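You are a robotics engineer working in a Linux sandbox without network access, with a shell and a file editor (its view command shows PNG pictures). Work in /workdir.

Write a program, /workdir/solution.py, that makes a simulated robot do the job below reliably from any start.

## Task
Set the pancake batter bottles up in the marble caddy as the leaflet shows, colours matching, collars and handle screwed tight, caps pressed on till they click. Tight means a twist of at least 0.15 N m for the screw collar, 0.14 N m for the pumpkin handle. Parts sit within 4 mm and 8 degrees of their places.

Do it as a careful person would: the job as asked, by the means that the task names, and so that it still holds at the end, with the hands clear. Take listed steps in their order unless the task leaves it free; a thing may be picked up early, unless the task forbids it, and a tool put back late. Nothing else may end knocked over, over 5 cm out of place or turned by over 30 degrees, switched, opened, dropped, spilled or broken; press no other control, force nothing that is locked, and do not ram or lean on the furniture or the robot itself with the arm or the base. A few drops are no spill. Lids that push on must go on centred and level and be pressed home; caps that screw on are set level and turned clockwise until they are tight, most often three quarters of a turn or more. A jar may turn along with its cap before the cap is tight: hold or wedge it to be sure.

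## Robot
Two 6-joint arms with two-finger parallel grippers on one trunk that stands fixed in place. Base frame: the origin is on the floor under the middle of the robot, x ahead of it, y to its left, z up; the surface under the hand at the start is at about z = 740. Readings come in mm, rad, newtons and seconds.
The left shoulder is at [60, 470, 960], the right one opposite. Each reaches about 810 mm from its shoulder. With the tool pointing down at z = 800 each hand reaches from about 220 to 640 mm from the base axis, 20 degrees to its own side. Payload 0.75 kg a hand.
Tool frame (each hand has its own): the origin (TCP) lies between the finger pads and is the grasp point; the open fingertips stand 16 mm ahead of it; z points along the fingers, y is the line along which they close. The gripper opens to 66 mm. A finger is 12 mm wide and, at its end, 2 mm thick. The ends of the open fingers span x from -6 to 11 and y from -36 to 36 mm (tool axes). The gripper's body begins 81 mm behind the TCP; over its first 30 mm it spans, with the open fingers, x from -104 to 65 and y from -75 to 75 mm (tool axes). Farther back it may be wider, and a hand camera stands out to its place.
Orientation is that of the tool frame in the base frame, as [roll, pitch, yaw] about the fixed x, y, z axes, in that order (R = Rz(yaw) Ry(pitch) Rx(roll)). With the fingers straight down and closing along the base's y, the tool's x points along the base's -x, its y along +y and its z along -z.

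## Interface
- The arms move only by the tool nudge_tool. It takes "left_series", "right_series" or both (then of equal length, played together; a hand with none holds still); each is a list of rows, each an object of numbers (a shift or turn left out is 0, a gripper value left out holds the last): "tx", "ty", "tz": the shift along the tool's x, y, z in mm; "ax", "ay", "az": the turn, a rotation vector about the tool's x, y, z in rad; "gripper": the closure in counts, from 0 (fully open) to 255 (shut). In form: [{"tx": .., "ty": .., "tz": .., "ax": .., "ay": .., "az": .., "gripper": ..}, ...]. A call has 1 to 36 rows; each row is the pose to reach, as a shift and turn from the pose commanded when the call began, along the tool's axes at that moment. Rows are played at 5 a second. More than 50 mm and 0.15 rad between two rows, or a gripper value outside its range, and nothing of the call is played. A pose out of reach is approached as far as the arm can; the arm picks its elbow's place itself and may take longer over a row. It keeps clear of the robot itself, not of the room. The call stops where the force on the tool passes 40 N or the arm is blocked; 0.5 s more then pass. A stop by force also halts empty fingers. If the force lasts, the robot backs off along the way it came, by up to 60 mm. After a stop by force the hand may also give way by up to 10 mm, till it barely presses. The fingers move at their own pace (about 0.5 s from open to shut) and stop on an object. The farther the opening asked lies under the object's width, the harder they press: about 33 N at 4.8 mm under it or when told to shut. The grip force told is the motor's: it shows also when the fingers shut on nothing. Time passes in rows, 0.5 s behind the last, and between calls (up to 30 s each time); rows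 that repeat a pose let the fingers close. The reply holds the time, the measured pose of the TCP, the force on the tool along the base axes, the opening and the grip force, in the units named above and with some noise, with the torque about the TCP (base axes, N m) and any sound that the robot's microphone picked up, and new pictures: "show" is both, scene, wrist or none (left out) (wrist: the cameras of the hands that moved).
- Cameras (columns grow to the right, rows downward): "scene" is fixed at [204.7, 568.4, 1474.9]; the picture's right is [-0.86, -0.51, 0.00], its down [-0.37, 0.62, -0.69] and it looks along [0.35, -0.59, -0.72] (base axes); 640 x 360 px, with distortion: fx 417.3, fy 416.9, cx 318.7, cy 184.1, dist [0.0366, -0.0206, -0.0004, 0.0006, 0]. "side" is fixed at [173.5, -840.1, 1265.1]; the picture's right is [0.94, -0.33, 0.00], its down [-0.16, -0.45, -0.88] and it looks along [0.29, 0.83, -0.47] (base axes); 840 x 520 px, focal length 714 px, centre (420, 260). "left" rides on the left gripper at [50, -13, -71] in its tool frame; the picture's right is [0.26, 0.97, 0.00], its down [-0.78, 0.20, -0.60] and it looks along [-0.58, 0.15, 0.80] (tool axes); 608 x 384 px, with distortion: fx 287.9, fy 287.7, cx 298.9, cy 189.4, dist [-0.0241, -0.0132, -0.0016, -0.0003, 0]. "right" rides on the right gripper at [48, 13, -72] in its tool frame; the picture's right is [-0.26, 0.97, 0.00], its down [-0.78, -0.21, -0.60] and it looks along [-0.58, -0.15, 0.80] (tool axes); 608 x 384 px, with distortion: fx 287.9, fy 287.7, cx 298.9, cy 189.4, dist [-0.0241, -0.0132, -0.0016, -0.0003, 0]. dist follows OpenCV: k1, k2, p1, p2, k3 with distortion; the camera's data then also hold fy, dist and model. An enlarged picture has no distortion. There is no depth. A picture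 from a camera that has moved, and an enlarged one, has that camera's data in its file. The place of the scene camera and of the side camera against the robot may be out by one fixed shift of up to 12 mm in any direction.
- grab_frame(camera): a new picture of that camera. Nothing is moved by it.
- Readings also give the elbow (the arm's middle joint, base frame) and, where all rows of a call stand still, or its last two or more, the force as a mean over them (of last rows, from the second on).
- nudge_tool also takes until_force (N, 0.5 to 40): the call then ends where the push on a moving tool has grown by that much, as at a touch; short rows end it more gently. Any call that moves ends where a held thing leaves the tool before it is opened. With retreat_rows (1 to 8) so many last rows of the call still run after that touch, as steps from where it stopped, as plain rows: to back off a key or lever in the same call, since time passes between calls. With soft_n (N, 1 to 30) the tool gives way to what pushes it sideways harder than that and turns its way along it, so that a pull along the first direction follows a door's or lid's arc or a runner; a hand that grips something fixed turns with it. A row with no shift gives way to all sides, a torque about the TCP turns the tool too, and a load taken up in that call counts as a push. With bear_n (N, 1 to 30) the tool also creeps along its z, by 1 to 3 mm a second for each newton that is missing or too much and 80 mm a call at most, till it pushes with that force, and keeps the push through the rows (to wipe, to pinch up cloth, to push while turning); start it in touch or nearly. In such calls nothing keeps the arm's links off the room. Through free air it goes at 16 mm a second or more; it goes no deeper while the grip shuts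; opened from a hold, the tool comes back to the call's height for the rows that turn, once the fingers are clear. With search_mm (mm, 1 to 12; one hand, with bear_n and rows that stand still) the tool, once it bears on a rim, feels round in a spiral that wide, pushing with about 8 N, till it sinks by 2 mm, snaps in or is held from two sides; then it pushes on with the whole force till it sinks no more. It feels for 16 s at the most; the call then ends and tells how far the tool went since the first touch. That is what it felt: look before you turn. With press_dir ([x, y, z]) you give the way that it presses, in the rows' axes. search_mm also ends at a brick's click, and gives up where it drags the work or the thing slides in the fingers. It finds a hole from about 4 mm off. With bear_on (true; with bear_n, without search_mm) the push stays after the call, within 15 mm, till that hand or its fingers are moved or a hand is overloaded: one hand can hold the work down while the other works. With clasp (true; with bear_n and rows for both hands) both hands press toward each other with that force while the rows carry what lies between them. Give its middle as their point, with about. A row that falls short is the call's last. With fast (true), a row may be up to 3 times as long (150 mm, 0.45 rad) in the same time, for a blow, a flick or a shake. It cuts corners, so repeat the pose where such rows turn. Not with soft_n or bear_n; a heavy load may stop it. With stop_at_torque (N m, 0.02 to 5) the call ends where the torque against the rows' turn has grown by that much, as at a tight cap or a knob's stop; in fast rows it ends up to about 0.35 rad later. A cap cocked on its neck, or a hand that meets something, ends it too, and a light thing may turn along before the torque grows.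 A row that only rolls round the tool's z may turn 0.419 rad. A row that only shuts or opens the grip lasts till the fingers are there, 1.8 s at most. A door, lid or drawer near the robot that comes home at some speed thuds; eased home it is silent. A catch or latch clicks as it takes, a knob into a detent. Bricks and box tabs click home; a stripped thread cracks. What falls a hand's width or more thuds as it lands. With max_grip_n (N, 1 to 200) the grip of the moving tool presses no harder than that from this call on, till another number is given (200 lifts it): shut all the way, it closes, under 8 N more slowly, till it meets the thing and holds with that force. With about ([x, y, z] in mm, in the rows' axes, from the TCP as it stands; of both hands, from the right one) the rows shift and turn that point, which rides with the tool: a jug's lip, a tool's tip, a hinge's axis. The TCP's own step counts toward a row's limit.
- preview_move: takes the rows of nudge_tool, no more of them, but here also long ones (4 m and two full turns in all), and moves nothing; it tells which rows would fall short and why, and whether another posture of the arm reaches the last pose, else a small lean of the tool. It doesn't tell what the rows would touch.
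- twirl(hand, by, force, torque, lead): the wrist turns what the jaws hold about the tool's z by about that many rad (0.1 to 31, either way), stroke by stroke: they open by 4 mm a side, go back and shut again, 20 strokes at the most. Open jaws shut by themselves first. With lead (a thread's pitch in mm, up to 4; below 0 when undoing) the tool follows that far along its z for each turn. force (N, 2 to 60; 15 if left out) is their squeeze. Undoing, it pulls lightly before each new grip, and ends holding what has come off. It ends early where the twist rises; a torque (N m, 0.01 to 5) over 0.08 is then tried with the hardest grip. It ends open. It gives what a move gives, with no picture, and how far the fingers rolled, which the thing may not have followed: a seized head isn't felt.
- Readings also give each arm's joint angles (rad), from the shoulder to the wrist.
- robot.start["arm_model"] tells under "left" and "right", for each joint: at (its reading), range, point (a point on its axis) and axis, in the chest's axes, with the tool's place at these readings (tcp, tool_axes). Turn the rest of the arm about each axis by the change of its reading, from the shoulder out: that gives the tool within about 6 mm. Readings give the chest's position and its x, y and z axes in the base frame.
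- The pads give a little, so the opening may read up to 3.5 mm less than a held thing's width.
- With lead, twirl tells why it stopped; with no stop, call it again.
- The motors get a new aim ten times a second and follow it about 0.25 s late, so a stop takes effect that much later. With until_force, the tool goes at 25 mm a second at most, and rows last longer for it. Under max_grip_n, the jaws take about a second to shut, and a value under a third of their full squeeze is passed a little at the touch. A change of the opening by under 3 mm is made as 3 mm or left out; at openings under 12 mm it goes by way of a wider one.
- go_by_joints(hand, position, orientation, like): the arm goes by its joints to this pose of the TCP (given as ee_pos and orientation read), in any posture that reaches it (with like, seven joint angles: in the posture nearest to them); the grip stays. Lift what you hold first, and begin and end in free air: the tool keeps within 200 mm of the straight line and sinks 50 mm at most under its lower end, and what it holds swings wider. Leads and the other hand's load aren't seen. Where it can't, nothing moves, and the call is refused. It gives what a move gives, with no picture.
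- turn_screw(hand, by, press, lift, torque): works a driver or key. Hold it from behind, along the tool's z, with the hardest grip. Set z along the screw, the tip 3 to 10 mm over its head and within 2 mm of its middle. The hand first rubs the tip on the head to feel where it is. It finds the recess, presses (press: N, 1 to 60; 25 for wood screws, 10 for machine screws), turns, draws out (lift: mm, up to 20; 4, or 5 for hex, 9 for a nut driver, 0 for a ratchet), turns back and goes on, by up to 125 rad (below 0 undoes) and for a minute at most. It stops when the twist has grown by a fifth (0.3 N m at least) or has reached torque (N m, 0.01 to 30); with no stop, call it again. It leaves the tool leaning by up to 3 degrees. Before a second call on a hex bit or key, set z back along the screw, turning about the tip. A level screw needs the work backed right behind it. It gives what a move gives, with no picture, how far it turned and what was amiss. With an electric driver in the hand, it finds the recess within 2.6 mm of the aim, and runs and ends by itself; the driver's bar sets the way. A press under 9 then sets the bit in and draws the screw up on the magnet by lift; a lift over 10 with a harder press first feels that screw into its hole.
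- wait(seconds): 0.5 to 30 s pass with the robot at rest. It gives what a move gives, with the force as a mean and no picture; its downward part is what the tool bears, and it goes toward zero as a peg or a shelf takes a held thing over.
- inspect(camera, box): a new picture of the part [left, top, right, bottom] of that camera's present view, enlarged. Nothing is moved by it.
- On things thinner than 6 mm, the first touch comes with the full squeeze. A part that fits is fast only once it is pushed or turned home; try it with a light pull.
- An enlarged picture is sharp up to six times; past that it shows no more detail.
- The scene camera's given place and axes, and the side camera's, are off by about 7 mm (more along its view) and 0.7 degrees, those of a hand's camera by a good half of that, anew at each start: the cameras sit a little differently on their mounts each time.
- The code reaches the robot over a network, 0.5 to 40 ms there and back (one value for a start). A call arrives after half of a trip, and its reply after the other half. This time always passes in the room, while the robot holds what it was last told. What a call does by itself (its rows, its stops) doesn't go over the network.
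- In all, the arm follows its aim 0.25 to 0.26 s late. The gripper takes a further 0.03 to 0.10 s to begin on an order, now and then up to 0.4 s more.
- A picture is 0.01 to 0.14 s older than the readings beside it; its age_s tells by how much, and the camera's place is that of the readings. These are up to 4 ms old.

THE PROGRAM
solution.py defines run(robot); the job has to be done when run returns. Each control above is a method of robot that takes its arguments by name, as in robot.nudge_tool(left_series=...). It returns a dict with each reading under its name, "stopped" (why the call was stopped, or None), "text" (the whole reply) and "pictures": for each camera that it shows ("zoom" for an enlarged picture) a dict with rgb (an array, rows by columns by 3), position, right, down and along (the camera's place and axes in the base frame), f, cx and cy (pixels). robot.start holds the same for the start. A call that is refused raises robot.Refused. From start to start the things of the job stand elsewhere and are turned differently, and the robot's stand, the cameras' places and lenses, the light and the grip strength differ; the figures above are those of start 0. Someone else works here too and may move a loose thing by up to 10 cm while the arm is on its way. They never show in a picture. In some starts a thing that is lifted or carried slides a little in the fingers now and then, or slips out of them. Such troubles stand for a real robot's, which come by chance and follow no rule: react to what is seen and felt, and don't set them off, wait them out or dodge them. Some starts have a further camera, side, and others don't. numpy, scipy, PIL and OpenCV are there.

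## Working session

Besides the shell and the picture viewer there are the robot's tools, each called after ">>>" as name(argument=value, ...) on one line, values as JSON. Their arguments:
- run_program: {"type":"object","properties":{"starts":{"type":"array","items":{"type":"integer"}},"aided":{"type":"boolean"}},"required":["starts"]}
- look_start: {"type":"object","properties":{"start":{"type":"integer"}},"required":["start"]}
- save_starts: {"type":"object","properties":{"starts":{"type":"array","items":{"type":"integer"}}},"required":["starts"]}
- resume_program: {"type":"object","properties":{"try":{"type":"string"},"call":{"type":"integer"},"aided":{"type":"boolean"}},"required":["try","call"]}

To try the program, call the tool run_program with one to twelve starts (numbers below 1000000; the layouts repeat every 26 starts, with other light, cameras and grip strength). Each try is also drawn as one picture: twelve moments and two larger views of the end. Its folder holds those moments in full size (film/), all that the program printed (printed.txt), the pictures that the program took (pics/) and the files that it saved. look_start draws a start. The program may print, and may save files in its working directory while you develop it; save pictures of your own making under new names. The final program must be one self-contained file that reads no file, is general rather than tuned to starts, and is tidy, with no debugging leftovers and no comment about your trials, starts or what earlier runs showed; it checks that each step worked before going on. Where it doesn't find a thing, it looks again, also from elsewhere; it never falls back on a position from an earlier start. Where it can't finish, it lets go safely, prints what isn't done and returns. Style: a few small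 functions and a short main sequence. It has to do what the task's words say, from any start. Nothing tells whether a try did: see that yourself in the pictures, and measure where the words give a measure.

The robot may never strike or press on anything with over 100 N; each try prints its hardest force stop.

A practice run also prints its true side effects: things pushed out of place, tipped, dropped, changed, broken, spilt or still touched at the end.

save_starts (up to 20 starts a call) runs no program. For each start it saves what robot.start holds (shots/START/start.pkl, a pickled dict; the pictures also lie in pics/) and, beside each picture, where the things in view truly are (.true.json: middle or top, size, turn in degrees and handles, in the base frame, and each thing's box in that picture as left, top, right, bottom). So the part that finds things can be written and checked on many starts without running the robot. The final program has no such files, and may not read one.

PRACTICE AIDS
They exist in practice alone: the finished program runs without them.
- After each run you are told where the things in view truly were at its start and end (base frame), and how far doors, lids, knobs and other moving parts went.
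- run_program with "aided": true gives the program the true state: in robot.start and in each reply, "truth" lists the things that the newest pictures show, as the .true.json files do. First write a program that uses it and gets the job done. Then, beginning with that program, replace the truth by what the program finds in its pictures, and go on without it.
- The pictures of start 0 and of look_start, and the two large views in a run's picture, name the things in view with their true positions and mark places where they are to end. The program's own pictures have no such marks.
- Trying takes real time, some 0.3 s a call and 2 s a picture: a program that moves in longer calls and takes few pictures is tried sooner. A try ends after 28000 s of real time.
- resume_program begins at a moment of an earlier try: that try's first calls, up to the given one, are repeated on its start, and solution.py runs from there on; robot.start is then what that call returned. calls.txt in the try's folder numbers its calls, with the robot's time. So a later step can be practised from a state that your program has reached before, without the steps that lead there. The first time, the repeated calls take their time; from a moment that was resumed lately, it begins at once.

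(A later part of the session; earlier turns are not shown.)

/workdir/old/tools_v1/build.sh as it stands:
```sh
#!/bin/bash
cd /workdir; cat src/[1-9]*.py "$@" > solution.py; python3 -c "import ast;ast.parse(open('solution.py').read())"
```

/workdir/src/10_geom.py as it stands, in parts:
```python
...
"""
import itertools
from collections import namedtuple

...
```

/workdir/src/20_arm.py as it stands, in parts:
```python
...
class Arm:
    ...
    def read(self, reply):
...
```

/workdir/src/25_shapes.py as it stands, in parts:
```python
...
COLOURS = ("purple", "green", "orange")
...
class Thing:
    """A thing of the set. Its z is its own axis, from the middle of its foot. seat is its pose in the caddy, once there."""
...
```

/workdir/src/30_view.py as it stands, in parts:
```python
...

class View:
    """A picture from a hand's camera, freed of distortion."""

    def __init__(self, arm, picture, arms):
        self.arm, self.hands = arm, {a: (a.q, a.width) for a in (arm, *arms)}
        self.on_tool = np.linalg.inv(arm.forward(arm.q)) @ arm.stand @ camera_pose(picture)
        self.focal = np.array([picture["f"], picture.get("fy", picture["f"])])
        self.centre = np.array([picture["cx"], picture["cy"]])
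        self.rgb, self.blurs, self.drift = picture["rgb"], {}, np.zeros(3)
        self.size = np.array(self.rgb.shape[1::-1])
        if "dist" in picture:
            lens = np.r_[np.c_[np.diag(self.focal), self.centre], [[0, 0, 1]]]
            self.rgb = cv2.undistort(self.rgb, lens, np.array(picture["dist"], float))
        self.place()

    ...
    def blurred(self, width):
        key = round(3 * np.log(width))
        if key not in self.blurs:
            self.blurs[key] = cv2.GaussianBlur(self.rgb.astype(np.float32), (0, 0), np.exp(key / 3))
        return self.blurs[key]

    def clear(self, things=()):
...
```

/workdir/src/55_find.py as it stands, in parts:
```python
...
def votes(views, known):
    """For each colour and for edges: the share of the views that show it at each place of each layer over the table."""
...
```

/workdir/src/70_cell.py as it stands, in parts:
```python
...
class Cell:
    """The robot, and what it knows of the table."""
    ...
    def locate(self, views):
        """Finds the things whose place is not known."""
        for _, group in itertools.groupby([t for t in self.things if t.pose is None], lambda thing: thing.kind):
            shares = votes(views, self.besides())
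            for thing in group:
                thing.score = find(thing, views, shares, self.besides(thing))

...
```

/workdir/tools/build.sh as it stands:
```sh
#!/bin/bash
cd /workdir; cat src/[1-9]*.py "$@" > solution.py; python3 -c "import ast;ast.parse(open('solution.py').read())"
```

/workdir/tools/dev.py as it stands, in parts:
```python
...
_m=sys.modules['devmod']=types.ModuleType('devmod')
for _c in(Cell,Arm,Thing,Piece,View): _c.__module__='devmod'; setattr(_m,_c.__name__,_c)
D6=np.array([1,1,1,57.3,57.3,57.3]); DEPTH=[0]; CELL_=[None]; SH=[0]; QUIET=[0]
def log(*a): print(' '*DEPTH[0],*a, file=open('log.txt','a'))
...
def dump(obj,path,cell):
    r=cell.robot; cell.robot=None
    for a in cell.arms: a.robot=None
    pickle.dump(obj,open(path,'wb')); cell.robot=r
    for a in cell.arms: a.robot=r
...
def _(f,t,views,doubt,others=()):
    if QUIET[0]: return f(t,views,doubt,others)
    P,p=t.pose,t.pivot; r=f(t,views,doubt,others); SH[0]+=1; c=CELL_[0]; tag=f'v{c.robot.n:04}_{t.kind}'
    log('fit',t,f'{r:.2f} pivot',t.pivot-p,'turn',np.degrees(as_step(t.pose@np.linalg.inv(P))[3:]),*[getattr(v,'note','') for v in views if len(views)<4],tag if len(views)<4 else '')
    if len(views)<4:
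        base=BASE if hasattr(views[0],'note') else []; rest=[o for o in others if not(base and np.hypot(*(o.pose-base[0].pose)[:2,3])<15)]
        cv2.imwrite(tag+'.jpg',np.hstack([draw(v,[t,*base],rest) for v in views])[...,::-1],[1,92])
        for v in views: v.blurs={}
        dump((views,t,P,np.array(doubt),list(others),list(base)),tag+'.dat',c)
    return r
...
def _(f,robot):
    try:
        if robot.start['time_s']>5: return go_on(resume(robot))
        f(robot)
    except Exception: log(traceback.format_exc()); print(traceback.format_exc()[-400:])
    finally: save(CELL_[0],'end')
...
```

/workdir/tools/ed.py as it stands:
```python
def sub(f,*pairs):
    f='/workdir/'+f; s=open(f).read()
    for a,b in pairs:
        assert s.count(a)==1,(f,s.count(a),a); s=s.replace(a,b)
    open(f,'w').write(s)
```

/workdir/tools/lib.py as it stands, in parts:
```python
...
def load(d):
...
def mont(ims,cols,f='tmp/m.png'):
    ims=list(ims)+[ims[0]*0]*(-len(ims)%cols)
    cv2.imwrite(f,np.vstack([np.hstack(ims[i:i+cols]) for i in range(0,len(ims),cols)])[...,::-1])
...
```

>>> run_program(starts=[0,1,2,3,4,5,6,7], aided=true)

```text
start 0: the program crashed; ended at 31 s after 12 calls; force stops 0; side effects: none; picture: runs/018_start0/film.png
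truly, at the start (base frame, mm): batter bottle middle [351.0, 92.0, 795.0], turned -144.0 degrees; piping nozzle middle [606.0, -236.0, 759.0], turned 133.0 degrees; batter bottle middle [703.0, 204.0, 795.0], turned 6.0 degrees; piping nozzle middle [459.0, -154.0, 759.0], turned -93.0 degrees; batter bottle middle [346.0, -27.0, 795.0], turned -175.0 degrees; piping nozzle middle [456.0, -207.0, 759.0], turned 137.0 degrees; screw collar middle [483.0, -388.0, 750.0], turned -132.0 degrees; nozzle cap middle [582.0, -151.0, 751.0], turned 147.0 degrees; screw collar middle [590.0, -317.0, 750.0], turned -23.0 degrees; nozzle cap middle [647.0, -150.0, 751.0], turned 147.0 degrees; screw collar middle [692.0, -317.0, 750.0], turned 48.0 degrees; nozzle cap middle [504.0, -214.0, 751.0], turned -144.0 degrees; pumpkin handle middle [395.0, 235.0, 755.0], turned -87.0 degrees; marble caddy middle [540.0, -10.0, 765.0], turned -90.0 degrees; leaflet middle [785.0, -51.0, 873.0], turned -91.0 degrees
truly, at the end (base frame, mm): batter bottle middle [351.0, 92.0, 795.0], turned -144.0 degrees; piping nozzle middle [606.0, -236.0, 759.0], turned 133.0 degrees; batter bottle middle [703.0, 204.0, 795.0], turned 6.0 degrees; piping nozzle middle [459.0, -154.0, 759.0], turned -93.0 degrees; batter bottle middle [346.0, -27.0, 795.0], turned -175.0 degrees; piping nozzle middle [456.0, -207.0, 759.0], turned 137.0 degrees; screw collar middle [483.0, -388.0, 750.0], turned -132.0 degrees; nozzle cap middle [582.0, -151.0, 751.0], turned 147.0 degrees; screw collar middle [590.0, -317.0, 750.0], turned -23.0 degrees; nozzle cap middle [647.0, -150.0, 751.0], turned 147.0 degrees; screw collar middle [692.0, -317.0, 750.0], turned 48.0 degrees; nozzle cap middle [504.0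, -214.0, 751.0], turned -144.0 degrees; pumpkin handle middle [395.0, 235.0, 755.0], turned -87.0 degrees; sugar pumpkin middle [430.0, 440.0, 769.0], turned -90.0 degrees; marble caddy middle [540.0, -10.0, 765.0], turned -90.0 degrees; fence biscuit middle [430.0, 522.0, 771.0], turned -90.0 degrees
   ~^^^^^^^^^^
  File "solution.py", line 1382, in _
    v=f(s); dump((s,v),f'survey{s.robot.n:04}.dat',s); return v
            ~~~~^^^^^^^^^^^^^^^^^^^^^^^^^^^^^^^^^^^^^
  File "solution.py", line 1330, in dump
    pickle.dump(obj,open(path,'wb')); cell.robot=r
    ~~~~~~~~~~~^^^^^^^^^^^^^^^^^^^^^
_pickle.PicklingError: Can't pickle <class '<run_path>.Part'>: import of module '<run_path>' failed

Traceback (most recent call last):
  File "solution.py", line 1363, in <lambda>
    w=lambda *a,**k:g(f,*a,**k)
                    ~^^^^^^^^^^
  File "solution.py", line 1435, in _
    finally: save(CELL_[0],'end')
             ~~~~^^^^^^^^^^^^^^^^
  File "solution.py", line 1333, in save
    r=cell.robot; st={k:v for k,v in r.start.items() if k in('pictures','arm_model')}; name=f'c{r.n:04}_{name}'
                                     ^^^^^^^
AttributeError: 'NoneType' object has no attribute 'start'

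start 1: the program crashed; ended at 31 s after 12 calls; force stops 0; side effects: none; picture: runs/018_start1/film.png
truly, at the start (base frame, mm): batter bottle middle [361.0, 332.0, 795.0], turned 172.0 degrees; piping nozzle middle [421.0, 276.0, 759.0], turned 102.0 degrees; batter bottle middle [510.0, 255.0, 795.0], turned 100.0 degrees; piping nozzle middle [258.0, -83.0, 759.0], turned 39.0 degrees; batter bottle middle [375.0, 62.0, 795.0], turned -166.0 degrees; piping nozzle middle [545.0, -46.0, 759.0], turned -79.0 degrees; screw collar middle [490.0, -210.0, 750.0], turned 153.0 degrees; nozzle cap middle [586.0, -295.0, 751.0], turned -88.0 degrees; screw collar middle [470.0, -98.0, 750.0], turned 39.0 degrees; nozzle cap middle [600.0, -143.0, 751.0], turned -58.0 degrees; screw collar middle [693.0, -198.0, 750.0], turned 154.0 degrees; nozzle cap middle [348.0, -54.0, 751.0], turned -12.0 degrees; pumpkin handle middle [735.0, 413.0, 755.0], turned 43.0 degrees; marble caddy middle [540.0, 90.0, 765.0], turned -90.0 degrees
truly, at the end (base frame, mm): batter bottle middle [361.0, 332.0, 795.0], turned 172.0 degrees; piping nozzle middle [421.0, 276.0, 759.0], turned 102.0 degrees; batter bottle middle [510.0, 255.0, 795.0], turned 100.0 degrees; piping nozzle middle [258.0, -83.0, 759.0], turned 39.0 degrees; batter bottle middle [375.0, 62.0, 795.0], turned -166.0 degrees; piping nozzle middle [545.0, -46.0, 759.0], turned -79.0 degrees; screw collar middle [490.0, -210.0, 750.0], turned 153.0 degrees; nozzle cap middle [586.0, -295.0, 751.0], turned -88.0 degrees; screw collar middle [470.0, -98.0, 750.0], turned 39.0 degrees; nozzle cap middle [600.0, -143.0, 751.0], turned -58.0 degrees; screw collar middle [693.0, -198.0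, 750.0], turned 154.0 degrees; nozzle cap middle [348.0, -54.0, 751.0], turned -12.0 degrees; pumpkin handle middle [735.0, 413.0, 755.0], turned 43.0 degrees; marble caddy middle [540.0, 90.0, 765.0], turned -90.0 degrees
   ~^^^^^^^^^^
  File "solution.py", line 1382, in _
    v=f(s); dump((s,v),f'survey{s.robot.n:04}.dat',s); return v
            ~~~~^^^^^^^^^^^^^^^^^^^^^^^^^^^^^^^^^^^^^
  File "solution.py", line 1330, in dump
    pickle.dump(obj,open(path,'wb')); cell.robot=r
    ~~~~~~~~~~~^^^^^^^^^^^^^^^^^^^^^
_pickle.PicklingError: Can't pickle <class '<run_path>.Part'>: import of module '<run_path>' failed

Traceback (most recent call last):
  File "solution.py", line 1363, in <lambda>
    w=lambda *a,**k:g(f,*a,**k)
                    ~^^^^^^^^^^
  File "solution.py", line 1435, in _
    finally: save(CELL_[0],'end')
             ~~~~^^^^^^^^^^^^^^^^
  File "solution.py", line 1333, in save
    r=cell.robot; st={k:v for k,v in r.start.items() if k in('pictures','arm_model')}; name=f'c{r.n:04}_{name}'
                                     ^^^^^^^
AttributeError: 'NoneType' object has no attribute 'start'

start 2: the program crashed; ended at 31 s after 12 calls; force stops 0; side effects: none; picture: runs/018_start2/film.png
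truly, at the start (base frame, mm): batter bottle middle [483.0, 230.0, 795.0], turned -19.0 degrees; piping nozzle middle [348.0, -40.0, 759.0], turned 173.0 degrees; batter bottle middle [645.0, 88.0, 795.0], turned 6.0 degrees; piping nozzle middle [264.0, -213.0, 759.0], turned -124.0 degrees; batter bottle middle [511.0, 81.0, 795.0], turned -99.0 degrees; piping nozzle middle [587.0, -299.0, 759.0], turned 122.0 degrees; screw collar middle [627.0, -408.0, 750.0], turned 7.0 degrees; nozzle cap middle [657.0, -285.0, 751.0], turned 145.0 degrees; screw collar middle [318.0, -327.0, 750.0], turned 143.0 degrees; nozzle cap middle [406.0, -68.0, 751.0], turned -8.0 degrees; screw collar middle [385.0, -186.0, 750.0], turned -96.0 degrees; nozzle cap middle [469.0, -195.0, 751.0], turned -101.0 degrees; pumpkin handle middle [567.0, 241.0, 755.0], turned 165.0 degrees; sugar pumpkin middle [430.0, 390.0, 769.0], turned -90.0 degrees; marble caddy middle [540.0, -60.0, 765.0], turned -90.0 degrees; handle rest middle [650.0, 240.0, 760.0], turned -90.0 degrees
truly, at the end (base frame, mm): batter bottle middle [483.0, 230.0, 795.0], turned -19.0 degrees; piping nozzle middle [348.0, -40.0, 759.0], turned 173.0 degrees; batter bottle middle [645.0, 88.0, 795.0], turned 6.0 degrees; piping nozzle middle [264.0, -213.0, 759.0], turned -124.0 degrees; batter bottle middle [511.0, 81.0, 795.0], turned -99.0 degrees; piping nozzle middle [587.0, -299.0, 759.0], turned 122.0 degrees; screw collar middle [627.0, -408.0, 750.0], turned 7.0 degrees; nozzle cap middle [657.0, -285.0, 751.0], turned 145.0 degrees; screw collar middle [318.0, -327.0, 750.0], turned 143.0 degrees; nozzle cap middle [406.0, -68.0, 751.0], turned -8.0 degrees; screw collar middle [385.0, -186.0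, 750.0], turned -96.0 degrees; nozzle cap middle [469.0, -195.0, 751.0], turned -101.0 degrees; pumpkin handle middle [567.0, 241.0, 755.0], turned 165.0 degrees; sugar pumpkin middle [430.0, 390.0, 769.0], turned -90.0 degrees; marble caddy middle [540.0, -60.0, 765.0], turned -90.0 degrees; fence biscuit middle [430.0, 472.0, 771.0], turned -90.0 degrees
   ~^^^^^^^^^^
  File "solution.py", line 1382, in _
    v=f(s); dump((s,v),f'survey{s.robot.n:04}.dat',s); return v
            ~~~~^^^^^^^^^^^^^^^^^^^^^^^^^^^^^^^^^^^^^
  File "solution.py", line 1330, in dump
    pickle.dump(obj,open(path,'wb')); cell.robot=r
    ~~~~~~~~~~~^^^^^^^^^^^^^^^^^^^^^
_pickle.PicklingError: Can't pickle <class '<run_path>.Part'>: import of module '<run_path>' failed

Traceback (most recent call last):
  File "solution.py", line 1363, in <lambda>
    w=lambda *a,**k:g(f,*a,**k)
                    ~^^^^^^^^^^
  File "solution.py", line 1435, in _
    finally: save(CELL_[0],'end')
             ~~~~^^^^^^^^^^^^^^^^
  File "solution.py", line 1333, in save
    r=cell.robot; st={k:v for k,v in r.start.items() if k in('pictures','arm_model')}; name=f'c{r.n:04}_{name}'
                                     ^^^^^^^
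AttributeError: 'NoneType' object has no attribute 'start'

start 3: the program crashed; ended at 31 s after 12 calls; force stops 0; side effects: none; picture: runs/018_start3/film.png
truly, at the start (base frame, mm): batter bottle middle [666.0, 242.0, 795.0], turned -35.0 degrees; piping nozzle middle [477.0, -63.0, 759.0], turned 64.0 degrees; batter bottle middle [525.0, 330.0, 795.0], turned -14.0 degrees; piping nozzle middle [399.0, 49.0, 759.0], turned 138.0 degrees; batter bottle middle [468.0, 433.0, 795.0], turned -165.0 degrees; piping nozzle middle [436.0, -14.0, 759.0], turned -6.0 degrees; screw collar middle [682.0, -174.0, 750.0], turned -87.0 degrees; nozzle cap middle [562.0, -46.0, 751.0], turned -166.0 degrees; screw collar middle [621.0, -287.0, 750.0], turned 141.0 degrees; nozzle cap middle [446.0, -200.0, 751.0], turned 16.0 degrees; screw collar middle [540.0, -261.0, 750.0], turned 88.0 degrees; nozzle cap middle [508.0, -174.0, 751.0], turned 151.0 degrees; pumpkin handle middle [625.0, 358.0, 755.0], turned -154.0 degrees; marble caddy middle [590.0, 90.0, 765.0], turned -90.0 degrees; sugar pumpkin middle [480.0, 540.0, 769.0], turned -90.0 degrees; handle rest middle [700.0, 390.0, 760.0], turned -90.0 degrees
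truly, at the end (base frame, mm): batter bottle middle [666.0, 242.0, 795.0], turned -35.0 degrees; piping nozzle middle [477.0, -63.0, 759.0], turned 64.0 degrees; batter bottle middle [525.0, 330.0, 795.0], turned -14.0 degrees; piping nozzle middle [399.0, 49.0, 759.0], turned 138.0 degrees; batter bottle middle [468.0, 433.0, 795.0], turned -165.0 degrees; piping nozzle middle [436.0, -14.0, 759.0], turned -6.0 degrees; screw collar middle [682.0, -174.0, 750.0], turned -87.0 degrees; nozzle cap middle [562.0, -46.0, 751.0], turned -166.0 degrees; screw collar middle [621.0, -287.0, 750.0], turned 141.0 degrees; nozzle cap middle [446.0, -200.0, 751.0], turned 16.0 degrees; screw collar middle [540.0, -261.0, 750.0], turned 88.0 degrees; nozzle cap middle [508.0, -174.0, 751.0], turned 151.0 degrees; pumpkin handle middle [625.0, 358.0, 755.0], turned -154.0 degrees; marble caddy middle [590.0, 90.0, 765.0], turned -90.0 degrees
   ~^^^^^^^^^^
  File "solution.py", line 1382, in _
    v=f(s); dump((s,v),f'survey{s.robot.n:04}.dat',s); return v
            ~~~~^^^^^^^^^^^^^^^^^^^^^^^^^^^^^^^^^^^^^
  File "solution.py", line 1330, in dump
    pickle.dump(obj,open(path,'wb')); cell.robot=r
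    ~~~~~~~~~~~^^^^^^^^^^^^^^^^^^^^^
_pickle.PicklingError: Can't pickle <class '<run_path>.Part'>: import of module '<run_path>' failed

Traceback (most recent call last):
  File "solution.py", line 1363, in <lambda>
    w=lambda *a,**k:g(f,*a,**k)
                    ~^^^^^^^^^^
  File "solution.py", line 1435, in _
    finally: save(CELL_[0],'end')
             ~~~~^^^^^^^^^^^^^^^^
  File "solution.py", line 1333, in save
    r=cell.robot; st={k:v for k,v in r.start.items() if k in('pictures','arm_model')}; name=f'c{r.n:04}_{name}'
                                     ^^^^^^^
AttributeError: 'NoneType' object has no attribute 'start'

start 4: the program crashed; ended at 31 s after 12 calls; force stops 0; side effects: none; picture: runs/018_start4/film.png
truly, at the start (base frame, mm): batter bottle middle [760.0, 318.0, 795.0], turned 119.0 degrees; piping nozzle middle [467.0, -241.0, 759.0], turned 90.0 degrees; batter bottle middle [554.0, 164.0, 795.0], turned 49.0 degrees; piping nozzle middle [490.0, -150.0, 759.0], turned -167.0 degrees; batter bottle middle [337.0, 64.0, 795.0], turned -43.0 degrees; piping nozzle middle [701.0, -345.0, 759.0], turned 154.0 degrees; screw collar middle [546.0, -307.0, 750.0], turned 160.0 degrees; nozzle cap middle [566.0, -167.0, 751.0], turned 52.0 degrees; screw collar middle [326.0, -230.0, 750.0], turned -25.0 degrees; nozzle cap middle [433.0, -163.0, 751.0], turned -136.0 degrees; screw collar middle [322.0, -10.0, 750.0], turned -156.0 degrees; nozzle cap middle [584.0, -250.0, 751.0], turned 4.0 degrees; pumpkin handle middle [338.0, 226.0, 755.0], turned 4.0 degrees; marble caddy middle [540.0, -10.0, 765.0], turned -90.0 degrees
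truly, at the end (base frame, mm): batter bottle middle [760.0, 318.0, 795.0], turned 119.0 degrees; piping nozzle middle [467.0, -241.0, 759.0], turned 90.0 degrees; batter bottle middle [554.0, 164.0, 795.0], turned 49.0 degrees; piping nozzle middle [490.0, -150.0, 759.0], turned -167.0 degrees; batter bottle middle [337.0, 64.0, 795.0], turned -43.0 degrees; piping nozzle middle [701.0, -345.0, 759.0], turned 154.0 degrees; screw collar middle [546.0, -307.0, 750.0], turned 160.0 degrees; nozzle cap middle [566.0, -167.0, 751.0], turned 52.0 degrees; screw collar middle [326.0, -230.0, 750.0], turned -25.0 degrees; nozzle cap middle [433.0, -163.0, 751.0], turned -136.0 degrees; screw collar middle [322.0, -10.0, 750.0], turned -156.0 degrees; nozzle cap middle [584.0, -250.0, 751.0], turned 4.0 degrees; pumpkin handle middle [338.0, 226.0, 755.0], turned 4.0 degrees; sugar pumpkin middle [430.0, 440.0, 769.0], turned -90.0 degrees; marble caddy middle [540.0, -10.0, 765.0], turned -90.0 degrees; fence biscuit middle [430.0, 522.0, 771.0], turned -90.0 degrees
   ~^^^^^^^^^^
  File "solution.py", line 1382, in _
    v=f(s); dump((s,v),f'survey{s.robot.n:04}.dat',s); return v
            ~~~~^^^^^^^^^^^^^^^^^^^^^^^^^^^^^^^^^^^^^
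  File "solution.py", line 1330, in dump
    pickle.dump(obj,open(path,'wb')); cell.robot=r
    ~~~~~~~~~~~^^^^^^^^^^^^^^^^^^^^^
_pickle.PicklingError: Can't pickle <class '<run_path>.Part'>: import of module '<run_path>' failed

Traceback (most recent call last):
  File "solution.py", line 1363, in <lambda>
    w=lambda *a,**k:g(f,*a,**k)
                    ~^^^^^^^^^^
  File "solution.py", line 1435, in _
    finally: save(CELL_[0],'end')
             ~~~~^^^^^^^^^^^^^^^^
  File "solution.py", line 1333, in save
    r=cell.robot; st={k:v for k,v in r.start.items() if k in('pictures','arm_model')}; name=f'c{r.n:04}_{name}'
                                     ^^^^^^^
AttributeError: 'NoneType' object has no attribute 'start'

start 5: the program crashed; ended at 31 s after 12 calls; force stops 0; side effects: none; picture: runs/018_start5/film.png
truly, at the start (base frame, mm): batter bottle middle [472.0, 301.0, 795.0], turned 138.0 degrees; piping nozzle middle [524.0, -129.0, 759.0], turned -73.0 degrees; batter bottle middle [758.0, 290.0, 795.0], turned 9.0 degrees; piping nozzle middle [460.0, -179.0, 759.0], turned -40.0 degrees; batter bottle middle [566.0, 297.0, 795.0], turned -97.0 degrees; piping nozzle middle [303.0, 13.0, 759.0], turned -142.0 degrees; screw collar middle [586.0, -237.0, 750.0], turned 38.0 degrees; nozzle cap middle [503.0, -36.0, 751.0], turned 162.0 degrees; screw collar middle [363.0, -115.0, 750.0], turned 143.0 degrees; nozzle cap middle [586.0, -83.0, 751.0], turned -153.0 degrees; screw collar middle [380.0, 136.0, 750.0], turned -13.0 degrees; nozzle cap middle [480.0, -76.0, 751.0], turned -170.0 degrees; pumpkin handle middle [745.0, 428.0, 755.0], turned -7.0 degrees; marble caddy middle [540.0, 90.0, 765.0], turned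 -90.0 degrees; sugar pumpkin middle [430.0, 540.0, 769.0], turned -90.0 degrees; handle rest middle [650.0, 390.0, 760.0], turned -90.0 degrees
truly, at the end (base frame, mm): batter bottle middle [472.0, 301.0, 795.0], turned 138.0 degrees; piping nozzle middle [524.0, -129.0, 759.0], turned -73.0 degrees; batter bottle middle [758.0, 290.0, 795.0], turned 9.0 degrees; piping nozzle middle [460.0, -179.0, 759.0], turned -40.0 degrees; batter bottle middle [566.0, 297.0, 795.0], turned -97.0 degrees; piping nozzle middle [303.0, 13.0, 759.0], turned -142.0 degrees; screw collar middle [586.0, -237.0, 750.0], turned 38.0 degrees; nozzle cap middle [503.0, -36.0, 751.0], turned 162.0 degrees; screw collar middle [363.0, -115.0, 750.0], turned 143.0 degrees; nozzle cap middle [586.0, -83.0, 751.0], turned -153.0 degrees; screw collar middle [380.0, 136.0, 750.0], turned -13.0 degrees; nozzle cap middle [480.0, -76.0, 751.0], turned -170.0 degrees; pumpkin handle middle [745.0, 428.0, 755.0], turned -7.0 degrees; marble caddy middle [540.0, 90.0, 765.0], turned -90.0 degrees
   ~^^^^^^^^^^
  File "solution.py", line 1382, in _
    v=f(s); dump((s,v),f'survey{s.robot.n:04}.dat',s); return v
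            ~~~~^^^^^^^^^^^^^^^^^^^^^^^^^^^^^^^^^^^^^
  File "solution.py", line 1330, in dump
    pickle.dump(obj,open(path,'wb')); cell.robot=r
    ~~~~~~~~~~~^^^^^^^^^^^^^^^^^^^^^
_pickle.PicklingError: Can't pickle <class '<run_path>.Part'>: import of module '<run_path>' failed

Traceback (most recent call last):
  File "solution.py", line 1363, in <lambda>
    w=lambda *a,**k:g(f,*a,**k)
                    ~^^^^^^^^^^
  File "solution.py", line 1435, in _
    finally: save(CELL_[0],'end')
             ~~~~^^^^^^^^^^^^^^^^
  File "solution.py", line 1333, in save
    r=cell.robot; st={k:v for k,v in r.start.items() if k in('pictures','arm_model')}; name=f'c{r.n:04}_{name}'
                                     ^^^^^^^
AttributeError: 'NoneType' object has no attribute 'start'

start 6: the program crashed; ended at 31 s after 12 calls; force stops 0; side effects: none; picture: runs/018_start6/film.png
truly, at the start (base frame, mm): batter bottle middle [514.0, 201.0, 795.0], turned -56.0 degrees; piping nozzle middle [589.0, -159.0, 759.0], turned -3.0 degrees; batter bottle middle [422.0, 141.0, 795.0], turned -61.0 degrees; piping nozzle middle [353.0, -48.0, 759.0], turned 76.0 degrees; batter bottle middle [396.0, 257.0, 795.0], turned 33.0 degrees; piping nozzle middle [541.0, -243.0, 759.0], turned -31.0 degrees; screw collar middle [415.0, -231.0, 750.0], turned -72.0 degrees; nozzle cap middle [724.0, -327.0, 751.0], turned -62.0 degrees; screw collar middle [445.0, -161.0, 750.0], turned 148.0 degrees; nozzle cap middle [608.0, -220.0, 751.0], turned -10.0 degrees; screw collar middle [473.0, -301.0, 750.0], turned 113.0 degrees; nozzle cap middle [288.0, -201.0, 751.0], turned 69.0 degrees; pumpkin handle middle [538.0, 367.0, 766.0], turned 36.0 degrees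; marble caddy middle [540.0, -10.0, 765.0], turned -90.0 degrees; sugar pumpkin middle [404.0, 435.0, 769.0], turned -86.0 degrees; handle rest middle [650.0, 290.0, 760.0], turned -90.0 degrees
truly, at the end (base frame, mm): batter bottle middle [514.0, 201.0, 795.0], turned -56.0 degrees; piping nozzle middle [589.0, -159.0, 759.0], turned -3.0 degrees; batter bottle middle [422.0, 141.0, 795.0], turned -61.0 degrees; piping nozzle middle [353.0, -48.0, 759.0], turned 76.0 degrees; batter bottle middle [396.0, 257.0, 795.0], turned 33.0 degrees; piping nozzle middle [541.0, -243.0, 759.0], turned -31.0 degrees; screw collar middle [415.0, -231.0, 750.0], turned -72.0 degrees; nozzle cap middle [724.0, -327.0, 751.0], turned -62.0 degrees; screw collar middle [445.0, -161.0, 750.0], turned 148.0 degrees; nozzle cap middle [608.0, -220.0, 751.0], turned -10.0 degrees; screw collar middle [473.0, -301.0, 750.0], turned 113.0 degrees; nozzle cap middle [288.0, -201.0, 751.0], turned 69.0 degrees; pumpkin handle middle [538.0, 367.0, 766.0], turned 36.0 degrees; sugar pumpkin middle [404.0, 435.0, 769.0], turned -86.0 degrees; marble caddy middle [540.0, -10.0, 765.0], turned -90.0 degrees; fence biscuit middle [398.0, 517.0, 771.0], turned -86.0 degrees
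   ~^^^^^^^^^^
  File "solution.py", line 1382, in _
    v=f(s); dump((s,v),f'survey{s.robot.n:04}.dat',s); return v
            ~~~~^^^^^^^^^^^^^^^^^^^^^^^^^^^^^^^^^^^^^
  File "solution.py", line 1330, in dump
    pickle.dump(obj,open(path,'wb')); cell.robot=r
    ~~~~~~~~~~~^^^^^^^^^^^^^^^^^^^^^
_pickle.PicklingError: Can't pickle <class '<run_path>.Part'>: import of module '<run_path>' failed

Traceback (most recent call last):
  File "solution.py", line 1363, in <lambda>
    w=lambda *a,**k:g(f,*a,**k)
                    ~^^^^^^^^^^
  File "solution.py", line 1435, in _
    finally: save(CELL_[0],'end')
             ~~~~^^^^^^^^^^^^^^^^
  File "solution.py", line 1333, in save
    r=cell.robot; st={k:v for k,v in r.start.items() if k in('pictures','arm_model')}; name=f'c{r.n:04}_{name}'
                                     ^^^^^^^
AttributeError: 'NoneType' object has no attribute 'start'

start 7: the program crashed; ended at 31 s after 12 calls; force stops 0; side effects: none; picture: runs/018_start7/film.png
truly, at the start (base frame, mm): batter bottle middle [446.0, 340.0, 795.0], turned 124.0 degrees; piping nozzle middle [647.0, -312.0, 759.0], turned 172.0 degrees; batter bottle middle [569.0, 241.0, 795.0], turned 162.0 degrees; piping nozzle middle [408.0, -210.0, 759.0], turned -136.0 degrees; batter bottle middle [639.0, 262.0, 795.0], turned -90.0 degrees; piping nozzle middle [648.0, -169.0, 759.0], turned 77.0 degrees; screw collar middle [475.0, -321.0, 750.0], turned 16.0 degrees; nozzle cap middle [560.0, -176.0, 751.0], turned -46.0 degrees; screw collar middle [302.0, -161.0, 750.0], turned -178.0 degrees; nozzle cap middle [396.0, -20.0, 751.0], turned -91.0 degrees; screw collar middle [504.0, -119.0, 750.0], turned 87.0 degrees; nozzle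 cap middle [562.0, -300.0, 751.0], turned 128.0 degrees; pumpkin handle middle [385.0, 160.0, 755.0], turned 2.0 degrees; marble caddy middle [540.0, 40.0, 765.0], turned -90.0 degrees; sugar pumpkin middle [430.0, 490.0, 769.0], turned -90.0 degrees; handle rest middle [650.0, 340.0, 760.0], turned -90.0 degrees
truly, at the end (base frame, mm): batter bottle middle [446.0, 340.0, 795.0], turned 124.0 degrees; piping nozzle middle [647.0, -312.0, 759.0], turned 172.0 degrees; batter bottle middle [569.0, 241.0, 795.0], turned 162.0 degrees; piping nozzle middle [408.0, -210.0, 759.0], turned -136.0 degrees; batter bottle middle [639.0, 262.0, 795.0], turned -90.0 degrees; piping nozzle middle [648.0, -169.0, 759.0], turned 77.0 degrees; screw collar middle [475.0, -321.0, 750.0], turned 16.0 degrees; nozzle cap middle [560.0, -176.0, 751.0], turned -46.0 degrees; screw collar middle [302.0, -161.0, 750.0], turned -178.0 degrees; nozzle cap middle [396.0, -20.0, 751.0], turned -91.0 degrees; screw collar middle [504.0, -119.0, 750.0], turned 87.0 degrees; nozzle cap middle [562.0, -300.0, 751.0], turned 128.0 degrees; pumpkin handle middle [385.0, 160.0, 755.0], turned 2.0 degrees; marble caddy middle [540.0, 40.0, 765.0], turned -90.0 degrees; sugar pumpkin middle [430.0, 490.0, 769.0], turned -90.0 degrees
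   ~^^^^^^^^^^
  File "solution.py", line 1382, in _
    v=f(s); dump((s,v),f'survey{s.robot.n:04}.dat',s); return v
            ~~~~^^^^^^^^^^^^^^^^^^^^^^^^^^^^^^^^^^^^^
  File "solution.py", line 1330, in dump
    pickle.dump(obj,open(path,'wb')); cell.robot=r
    ~~~~~~~~~~~^^^^^^^^^^^^^^^^^^^^^
_pickle.PicklingError: Can't pickle <class '<run_path>.Part'>: import of module '<run_path>' failed

Traceback (most recent call last):
  File "solution.py", line 1363, in <lambda>
    w=lambda *a,**k:g(f,*a,**k)
                    ~^^^^^^^^^^
  File "solution.py", line 1435, in _
    finally: save(CELL_[0],'end')
             ~~~~^^^^^^^^^^^^^^^^
  File "solution.py", line 1333, in save
    r=cell.robot; st={k:v for k,v in r.start.items() if k in('pictures','arm_model')}; name=f'c{r.n:04}_{name}'
                                     ^^^^^^^
AttributeError: 'NoneType' object has no attribute 'start'
```

```bash
cd /workdir && rm -rf runs/018_* && sed -i 's/for _c in(Cell,Arm,Thing,Piece,View):/for _c in(Cell,Arm,Thing,Piece,View,Part):/; s/print(traceback.format_exc()\[-400:\])/print(traceback.format_exc()[-150:])/' tools/dev.py && tools/build.sh tools/dev.py && cat > tmp/k.py <<'E'
import sys,os,runpy,pickle,resource,time,numpy as np
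G=runpy.run_path('/workdir/solution.py'); s=sys.argv[1]
start,LOG,Z=pickle.load(open(f'/workdir/runs/010_start{s}/log.pkl','rb'))
os.makedirs('/workdir/tmp/k'+s,exist_ok=True); os.chdir('/workdir/tmp/k'+s); os.system('rm -f *')
class R:
    Refused=KeyError
    def nudge_tool(s,**k): return LOG.pop(0)
r=R(); r.start=start; G['run'](r); print(resource.getrusage(0).ru_maxrss/1e3,time.process_time())
E
python3 tmp/k.py 5 & python3 tmp/k.py 1; wait; head -30 tmp/k5/log.txt | cut -c1-200; ls -la tmp/k5; free -m; df -h /workdir | tail -1
```

```text
.py", line 7, in nudge_tool
    def nudge_tool(s,**k): return LOG.pop(0)
                                  ~~~~~~~^^^
IndexError: pop from empty list

424.076 79.36528512
.py", line 7, in nudge_tool
    def nudge_tool(s,**k): return LOG.pop(0)
                                  ~~~~~~~^^^
IndexError: pop from empty list

423.104 81.775546369
 zero [-1.71 -0.01  0.12  2.72 -0.86 -2.06] [-0.44 -0.02 -0.   -0.38  2.61  0.42] stand [-3.38  2.4   1.04  0.19  0.26  0.  ] clutter 481
 caddy [537.  84. 740.] lean 0 score 0.92
 purple bottle [566. 292. 740.] lean 0 score 0.82
 green bottle [756. 282. 740.] lean 0 score 0.82
 orange bottle [472. 297. 740.] lean 0 score 0.87
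 purple collar [377. 132. 740.] lean 0 score 0.95
 green collar [ 358. -120.  740.] lean 0 score 0.95
 orange collar [ 579. -244.  740.] lean 0 score 0.97
 purple cap [475. -81. 740.] lean 0 score 0.89
 green cap [580. -90. 740.] lean 0 score 0.93
 orange cap [498. -42. 740.] lean 0 score 0.93
 handle [754. 506. 744.] lean 84 score 0.81
 nozzle [ 454. -185.  740.] lean 0 score 0.56
 nozzle [299.   9. 740.] lean 0 score 0.55
 nozzle [299.  10. 740.] lean 0 score 0.63
 == saved c0012_bottle_purple t 31 cpu 81
 set_up #12 t31 purple bottle purple
  pick #12 t31 left purple bottle [ -1.  -1. 105.]
   FAILED IndexError('pop from empty list')
 Traceback (most recent call last):
  File "/workdir/solution.py", line 1433, in _
    f(robot)
    ~^^^^^^^
  File "/workdir/solution.py", line 1301, in run
    do_step(cell, kind, colour)
    ~~~~~~~^^^^^^^^^^^^^^^^^^^^
  File "/workdir/solution.py", line 1363, in <lambda>
    w=lambda *a,**k:g(f,*a,**k)
                    ~^^^^^^^^^^
  File "/workdir/solution.py", line 1428, in _
total 23692
drwxr-xr-x  2 agent agent     4096 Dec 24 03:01 .
drwxr-xr-x 31 agent agent     4096 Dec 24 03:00 ..
-rw-r--r--  1 agent agent      305 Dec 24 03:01 c0012_bottle_purple.key
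-rw-r--r--  1 agent agent  3598067 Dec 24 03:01 c0012_bottle_purple.pkl
-rw-r--r--  1 agent agent      305 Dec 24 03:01 c0012_end.key
-rw-r--r--  1 agent agent  3598067 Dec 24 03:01 c0012_end.pkl
-rw-r--r--  1 agent agent     3809 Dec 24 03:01 log.txt
-rw-r--r--  1 agent agent 17023984 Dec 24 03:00 survey0012.dat
-rw-r--r--  1 agent agent    10792 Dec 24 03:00 texts.txt
               total        used        free      shared  buff/cache   available
Mem:            3984         352        3388          13         472        3632
Swap:              0           0           0
/dev/vda        252G  2.5G   79G   4% /
```

```bash
cd /workdir && python3 - <<'E'
exec(open('tools/ed.py').read())
sub('src/10_geom.py',('import itertools\n','import functools\nimport itertools\n'))
sub('src/30_view.py',('''        key = round(3 * np.log(width))
        if key not in self.blurs:
            self.blurs[key] = cv2.GaussianBlur(self.rgb.astype(np.float32), (0, 0), np.exp(key / 3))
        return self.blurs[key]
''','''        return blurred(self, np.exp(round(3 * np.log(width)) / 3))
'''),('self.rgb, self.blurs, self.drift = picture["rgb"], {}, np.zeros(3)','self.rgb, self.drift = picture["rgb"], np.zeros(3)'),
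('class View:','''@functools.lru_cache(40)
def blurred(view, width):
    return cv2.GaussianBlur(view.rgb.astype(np.float32), (0, 0), width)


class View:'''))
sub('tools/dev.py',("        for v in views: v.blurs={}\n",""))
E
cat > tmp/d3.py <<'E'
exec(open('/workdir/tools/lib.py').read())
import cProfile,pstats
for s in map(int,sys.argv[1:]):
    arms,views,zs,truth=load(f'runs/010_start{s}'); views=views[2:]; t0=time.time()
    c=Cell.__new__(Cell); c.arms=arms; c.caddy=Thing('caddy'); c.things=[c.caddy]+[Thing(k,o) for k in('bottle','collar','cap') for o in COLOURS]+[Thing('handle')]
    pr=cProfile.Profile(); pr.enable(); c.locate(views); pr.disable()
    if s==0: pstats.Stats(pr).sort_stats('tottime').print_stats(10)
    pickle.dump([(t.kind,t.colour,t.pose) for t in c.things],open(f'tmp/known{s}.pkl','wb'))
    sh=votes(views,c.things); t=Thing('nozzle'); off=c.caddy.pose[:2,3]-[x for x in truth if x['name']=='marble caddy'][0]['centre'][:2]
    N=np.array([x['centre'][:2] for x in truth if x['name']=='piping nozzle'])+off
    pickle.dump((sh,N),open(f'tmp/sh{s}.pkl','wb')); print(s,time.time()-t0)
E
python3 tmp/d3.py 0 1 2 3 > tmp/a.txt & python3 tmp/d3.py 4 5 6 7; wait; cut -c1-150 tmp/a.txt; cat > tmp/d4.py <<'E'
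exec(open('/workdir/tools/lib.py').read())
ims=[]
for s in range(8):
    sh,N=pickle.load(open(f'tmp/sh{s}.pkl','rb')); im=cv2.cvtColor((255*sh['busy'][:2].mean(0)).astype(np.uint8),cv2.COLOR_GRAY2RGB); im=cv2.resize(im,None,fx=2,fy=2)
    for x,y in N: cv2.circle(im,(int((y+680)/2),int((x-180)/2)),14,(255,0,0),1)
    ims.append(im[::-1,::-1])
mont(ims,2)
E
python3 tmp/d4.py
```

```text
4 63.70730543136597
5 68.70001816749573
6 65.71319127082825
7 65.45626950263977
         9923498 function calls (9923496 primitive calls) in 60.779 seconds

   Ordered by: internal time
   List reduced from 241 to 10 due to restriction <10>

   ncalls  tottime  percall  cumtime  percall filename:lineno(function)
   281228   18.732    0.000   18.732    0.000 {method 'reduce' of 'numpy.ufunc' objects}
    38576    9.854    0.000    9.854    0.000 {remap}
     8744    4.870    0.001   32.137    0.004 <string>:552(contrast)
     1246    1.891    0.002   47.196    0.038 <string>:570(agreement)
    64300    1.860    0.000    2.963    0.000 <string>:423(project)
     8744    1.771    0.000   13.633    0.002 <string>:533(outline)
    10760    1.651    0.000    6.230    0.001 <string>:447(shows)
   120992    1.491    0.000    1.752    0.000 <string>:56(carry)
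    52464    1.448    0.000    2.050    0.000 <string>:555(<genexpr>)


0 62.43310499191284
1 63.45729207992554
2 70.83485651016235
3 68.2838397026062
```

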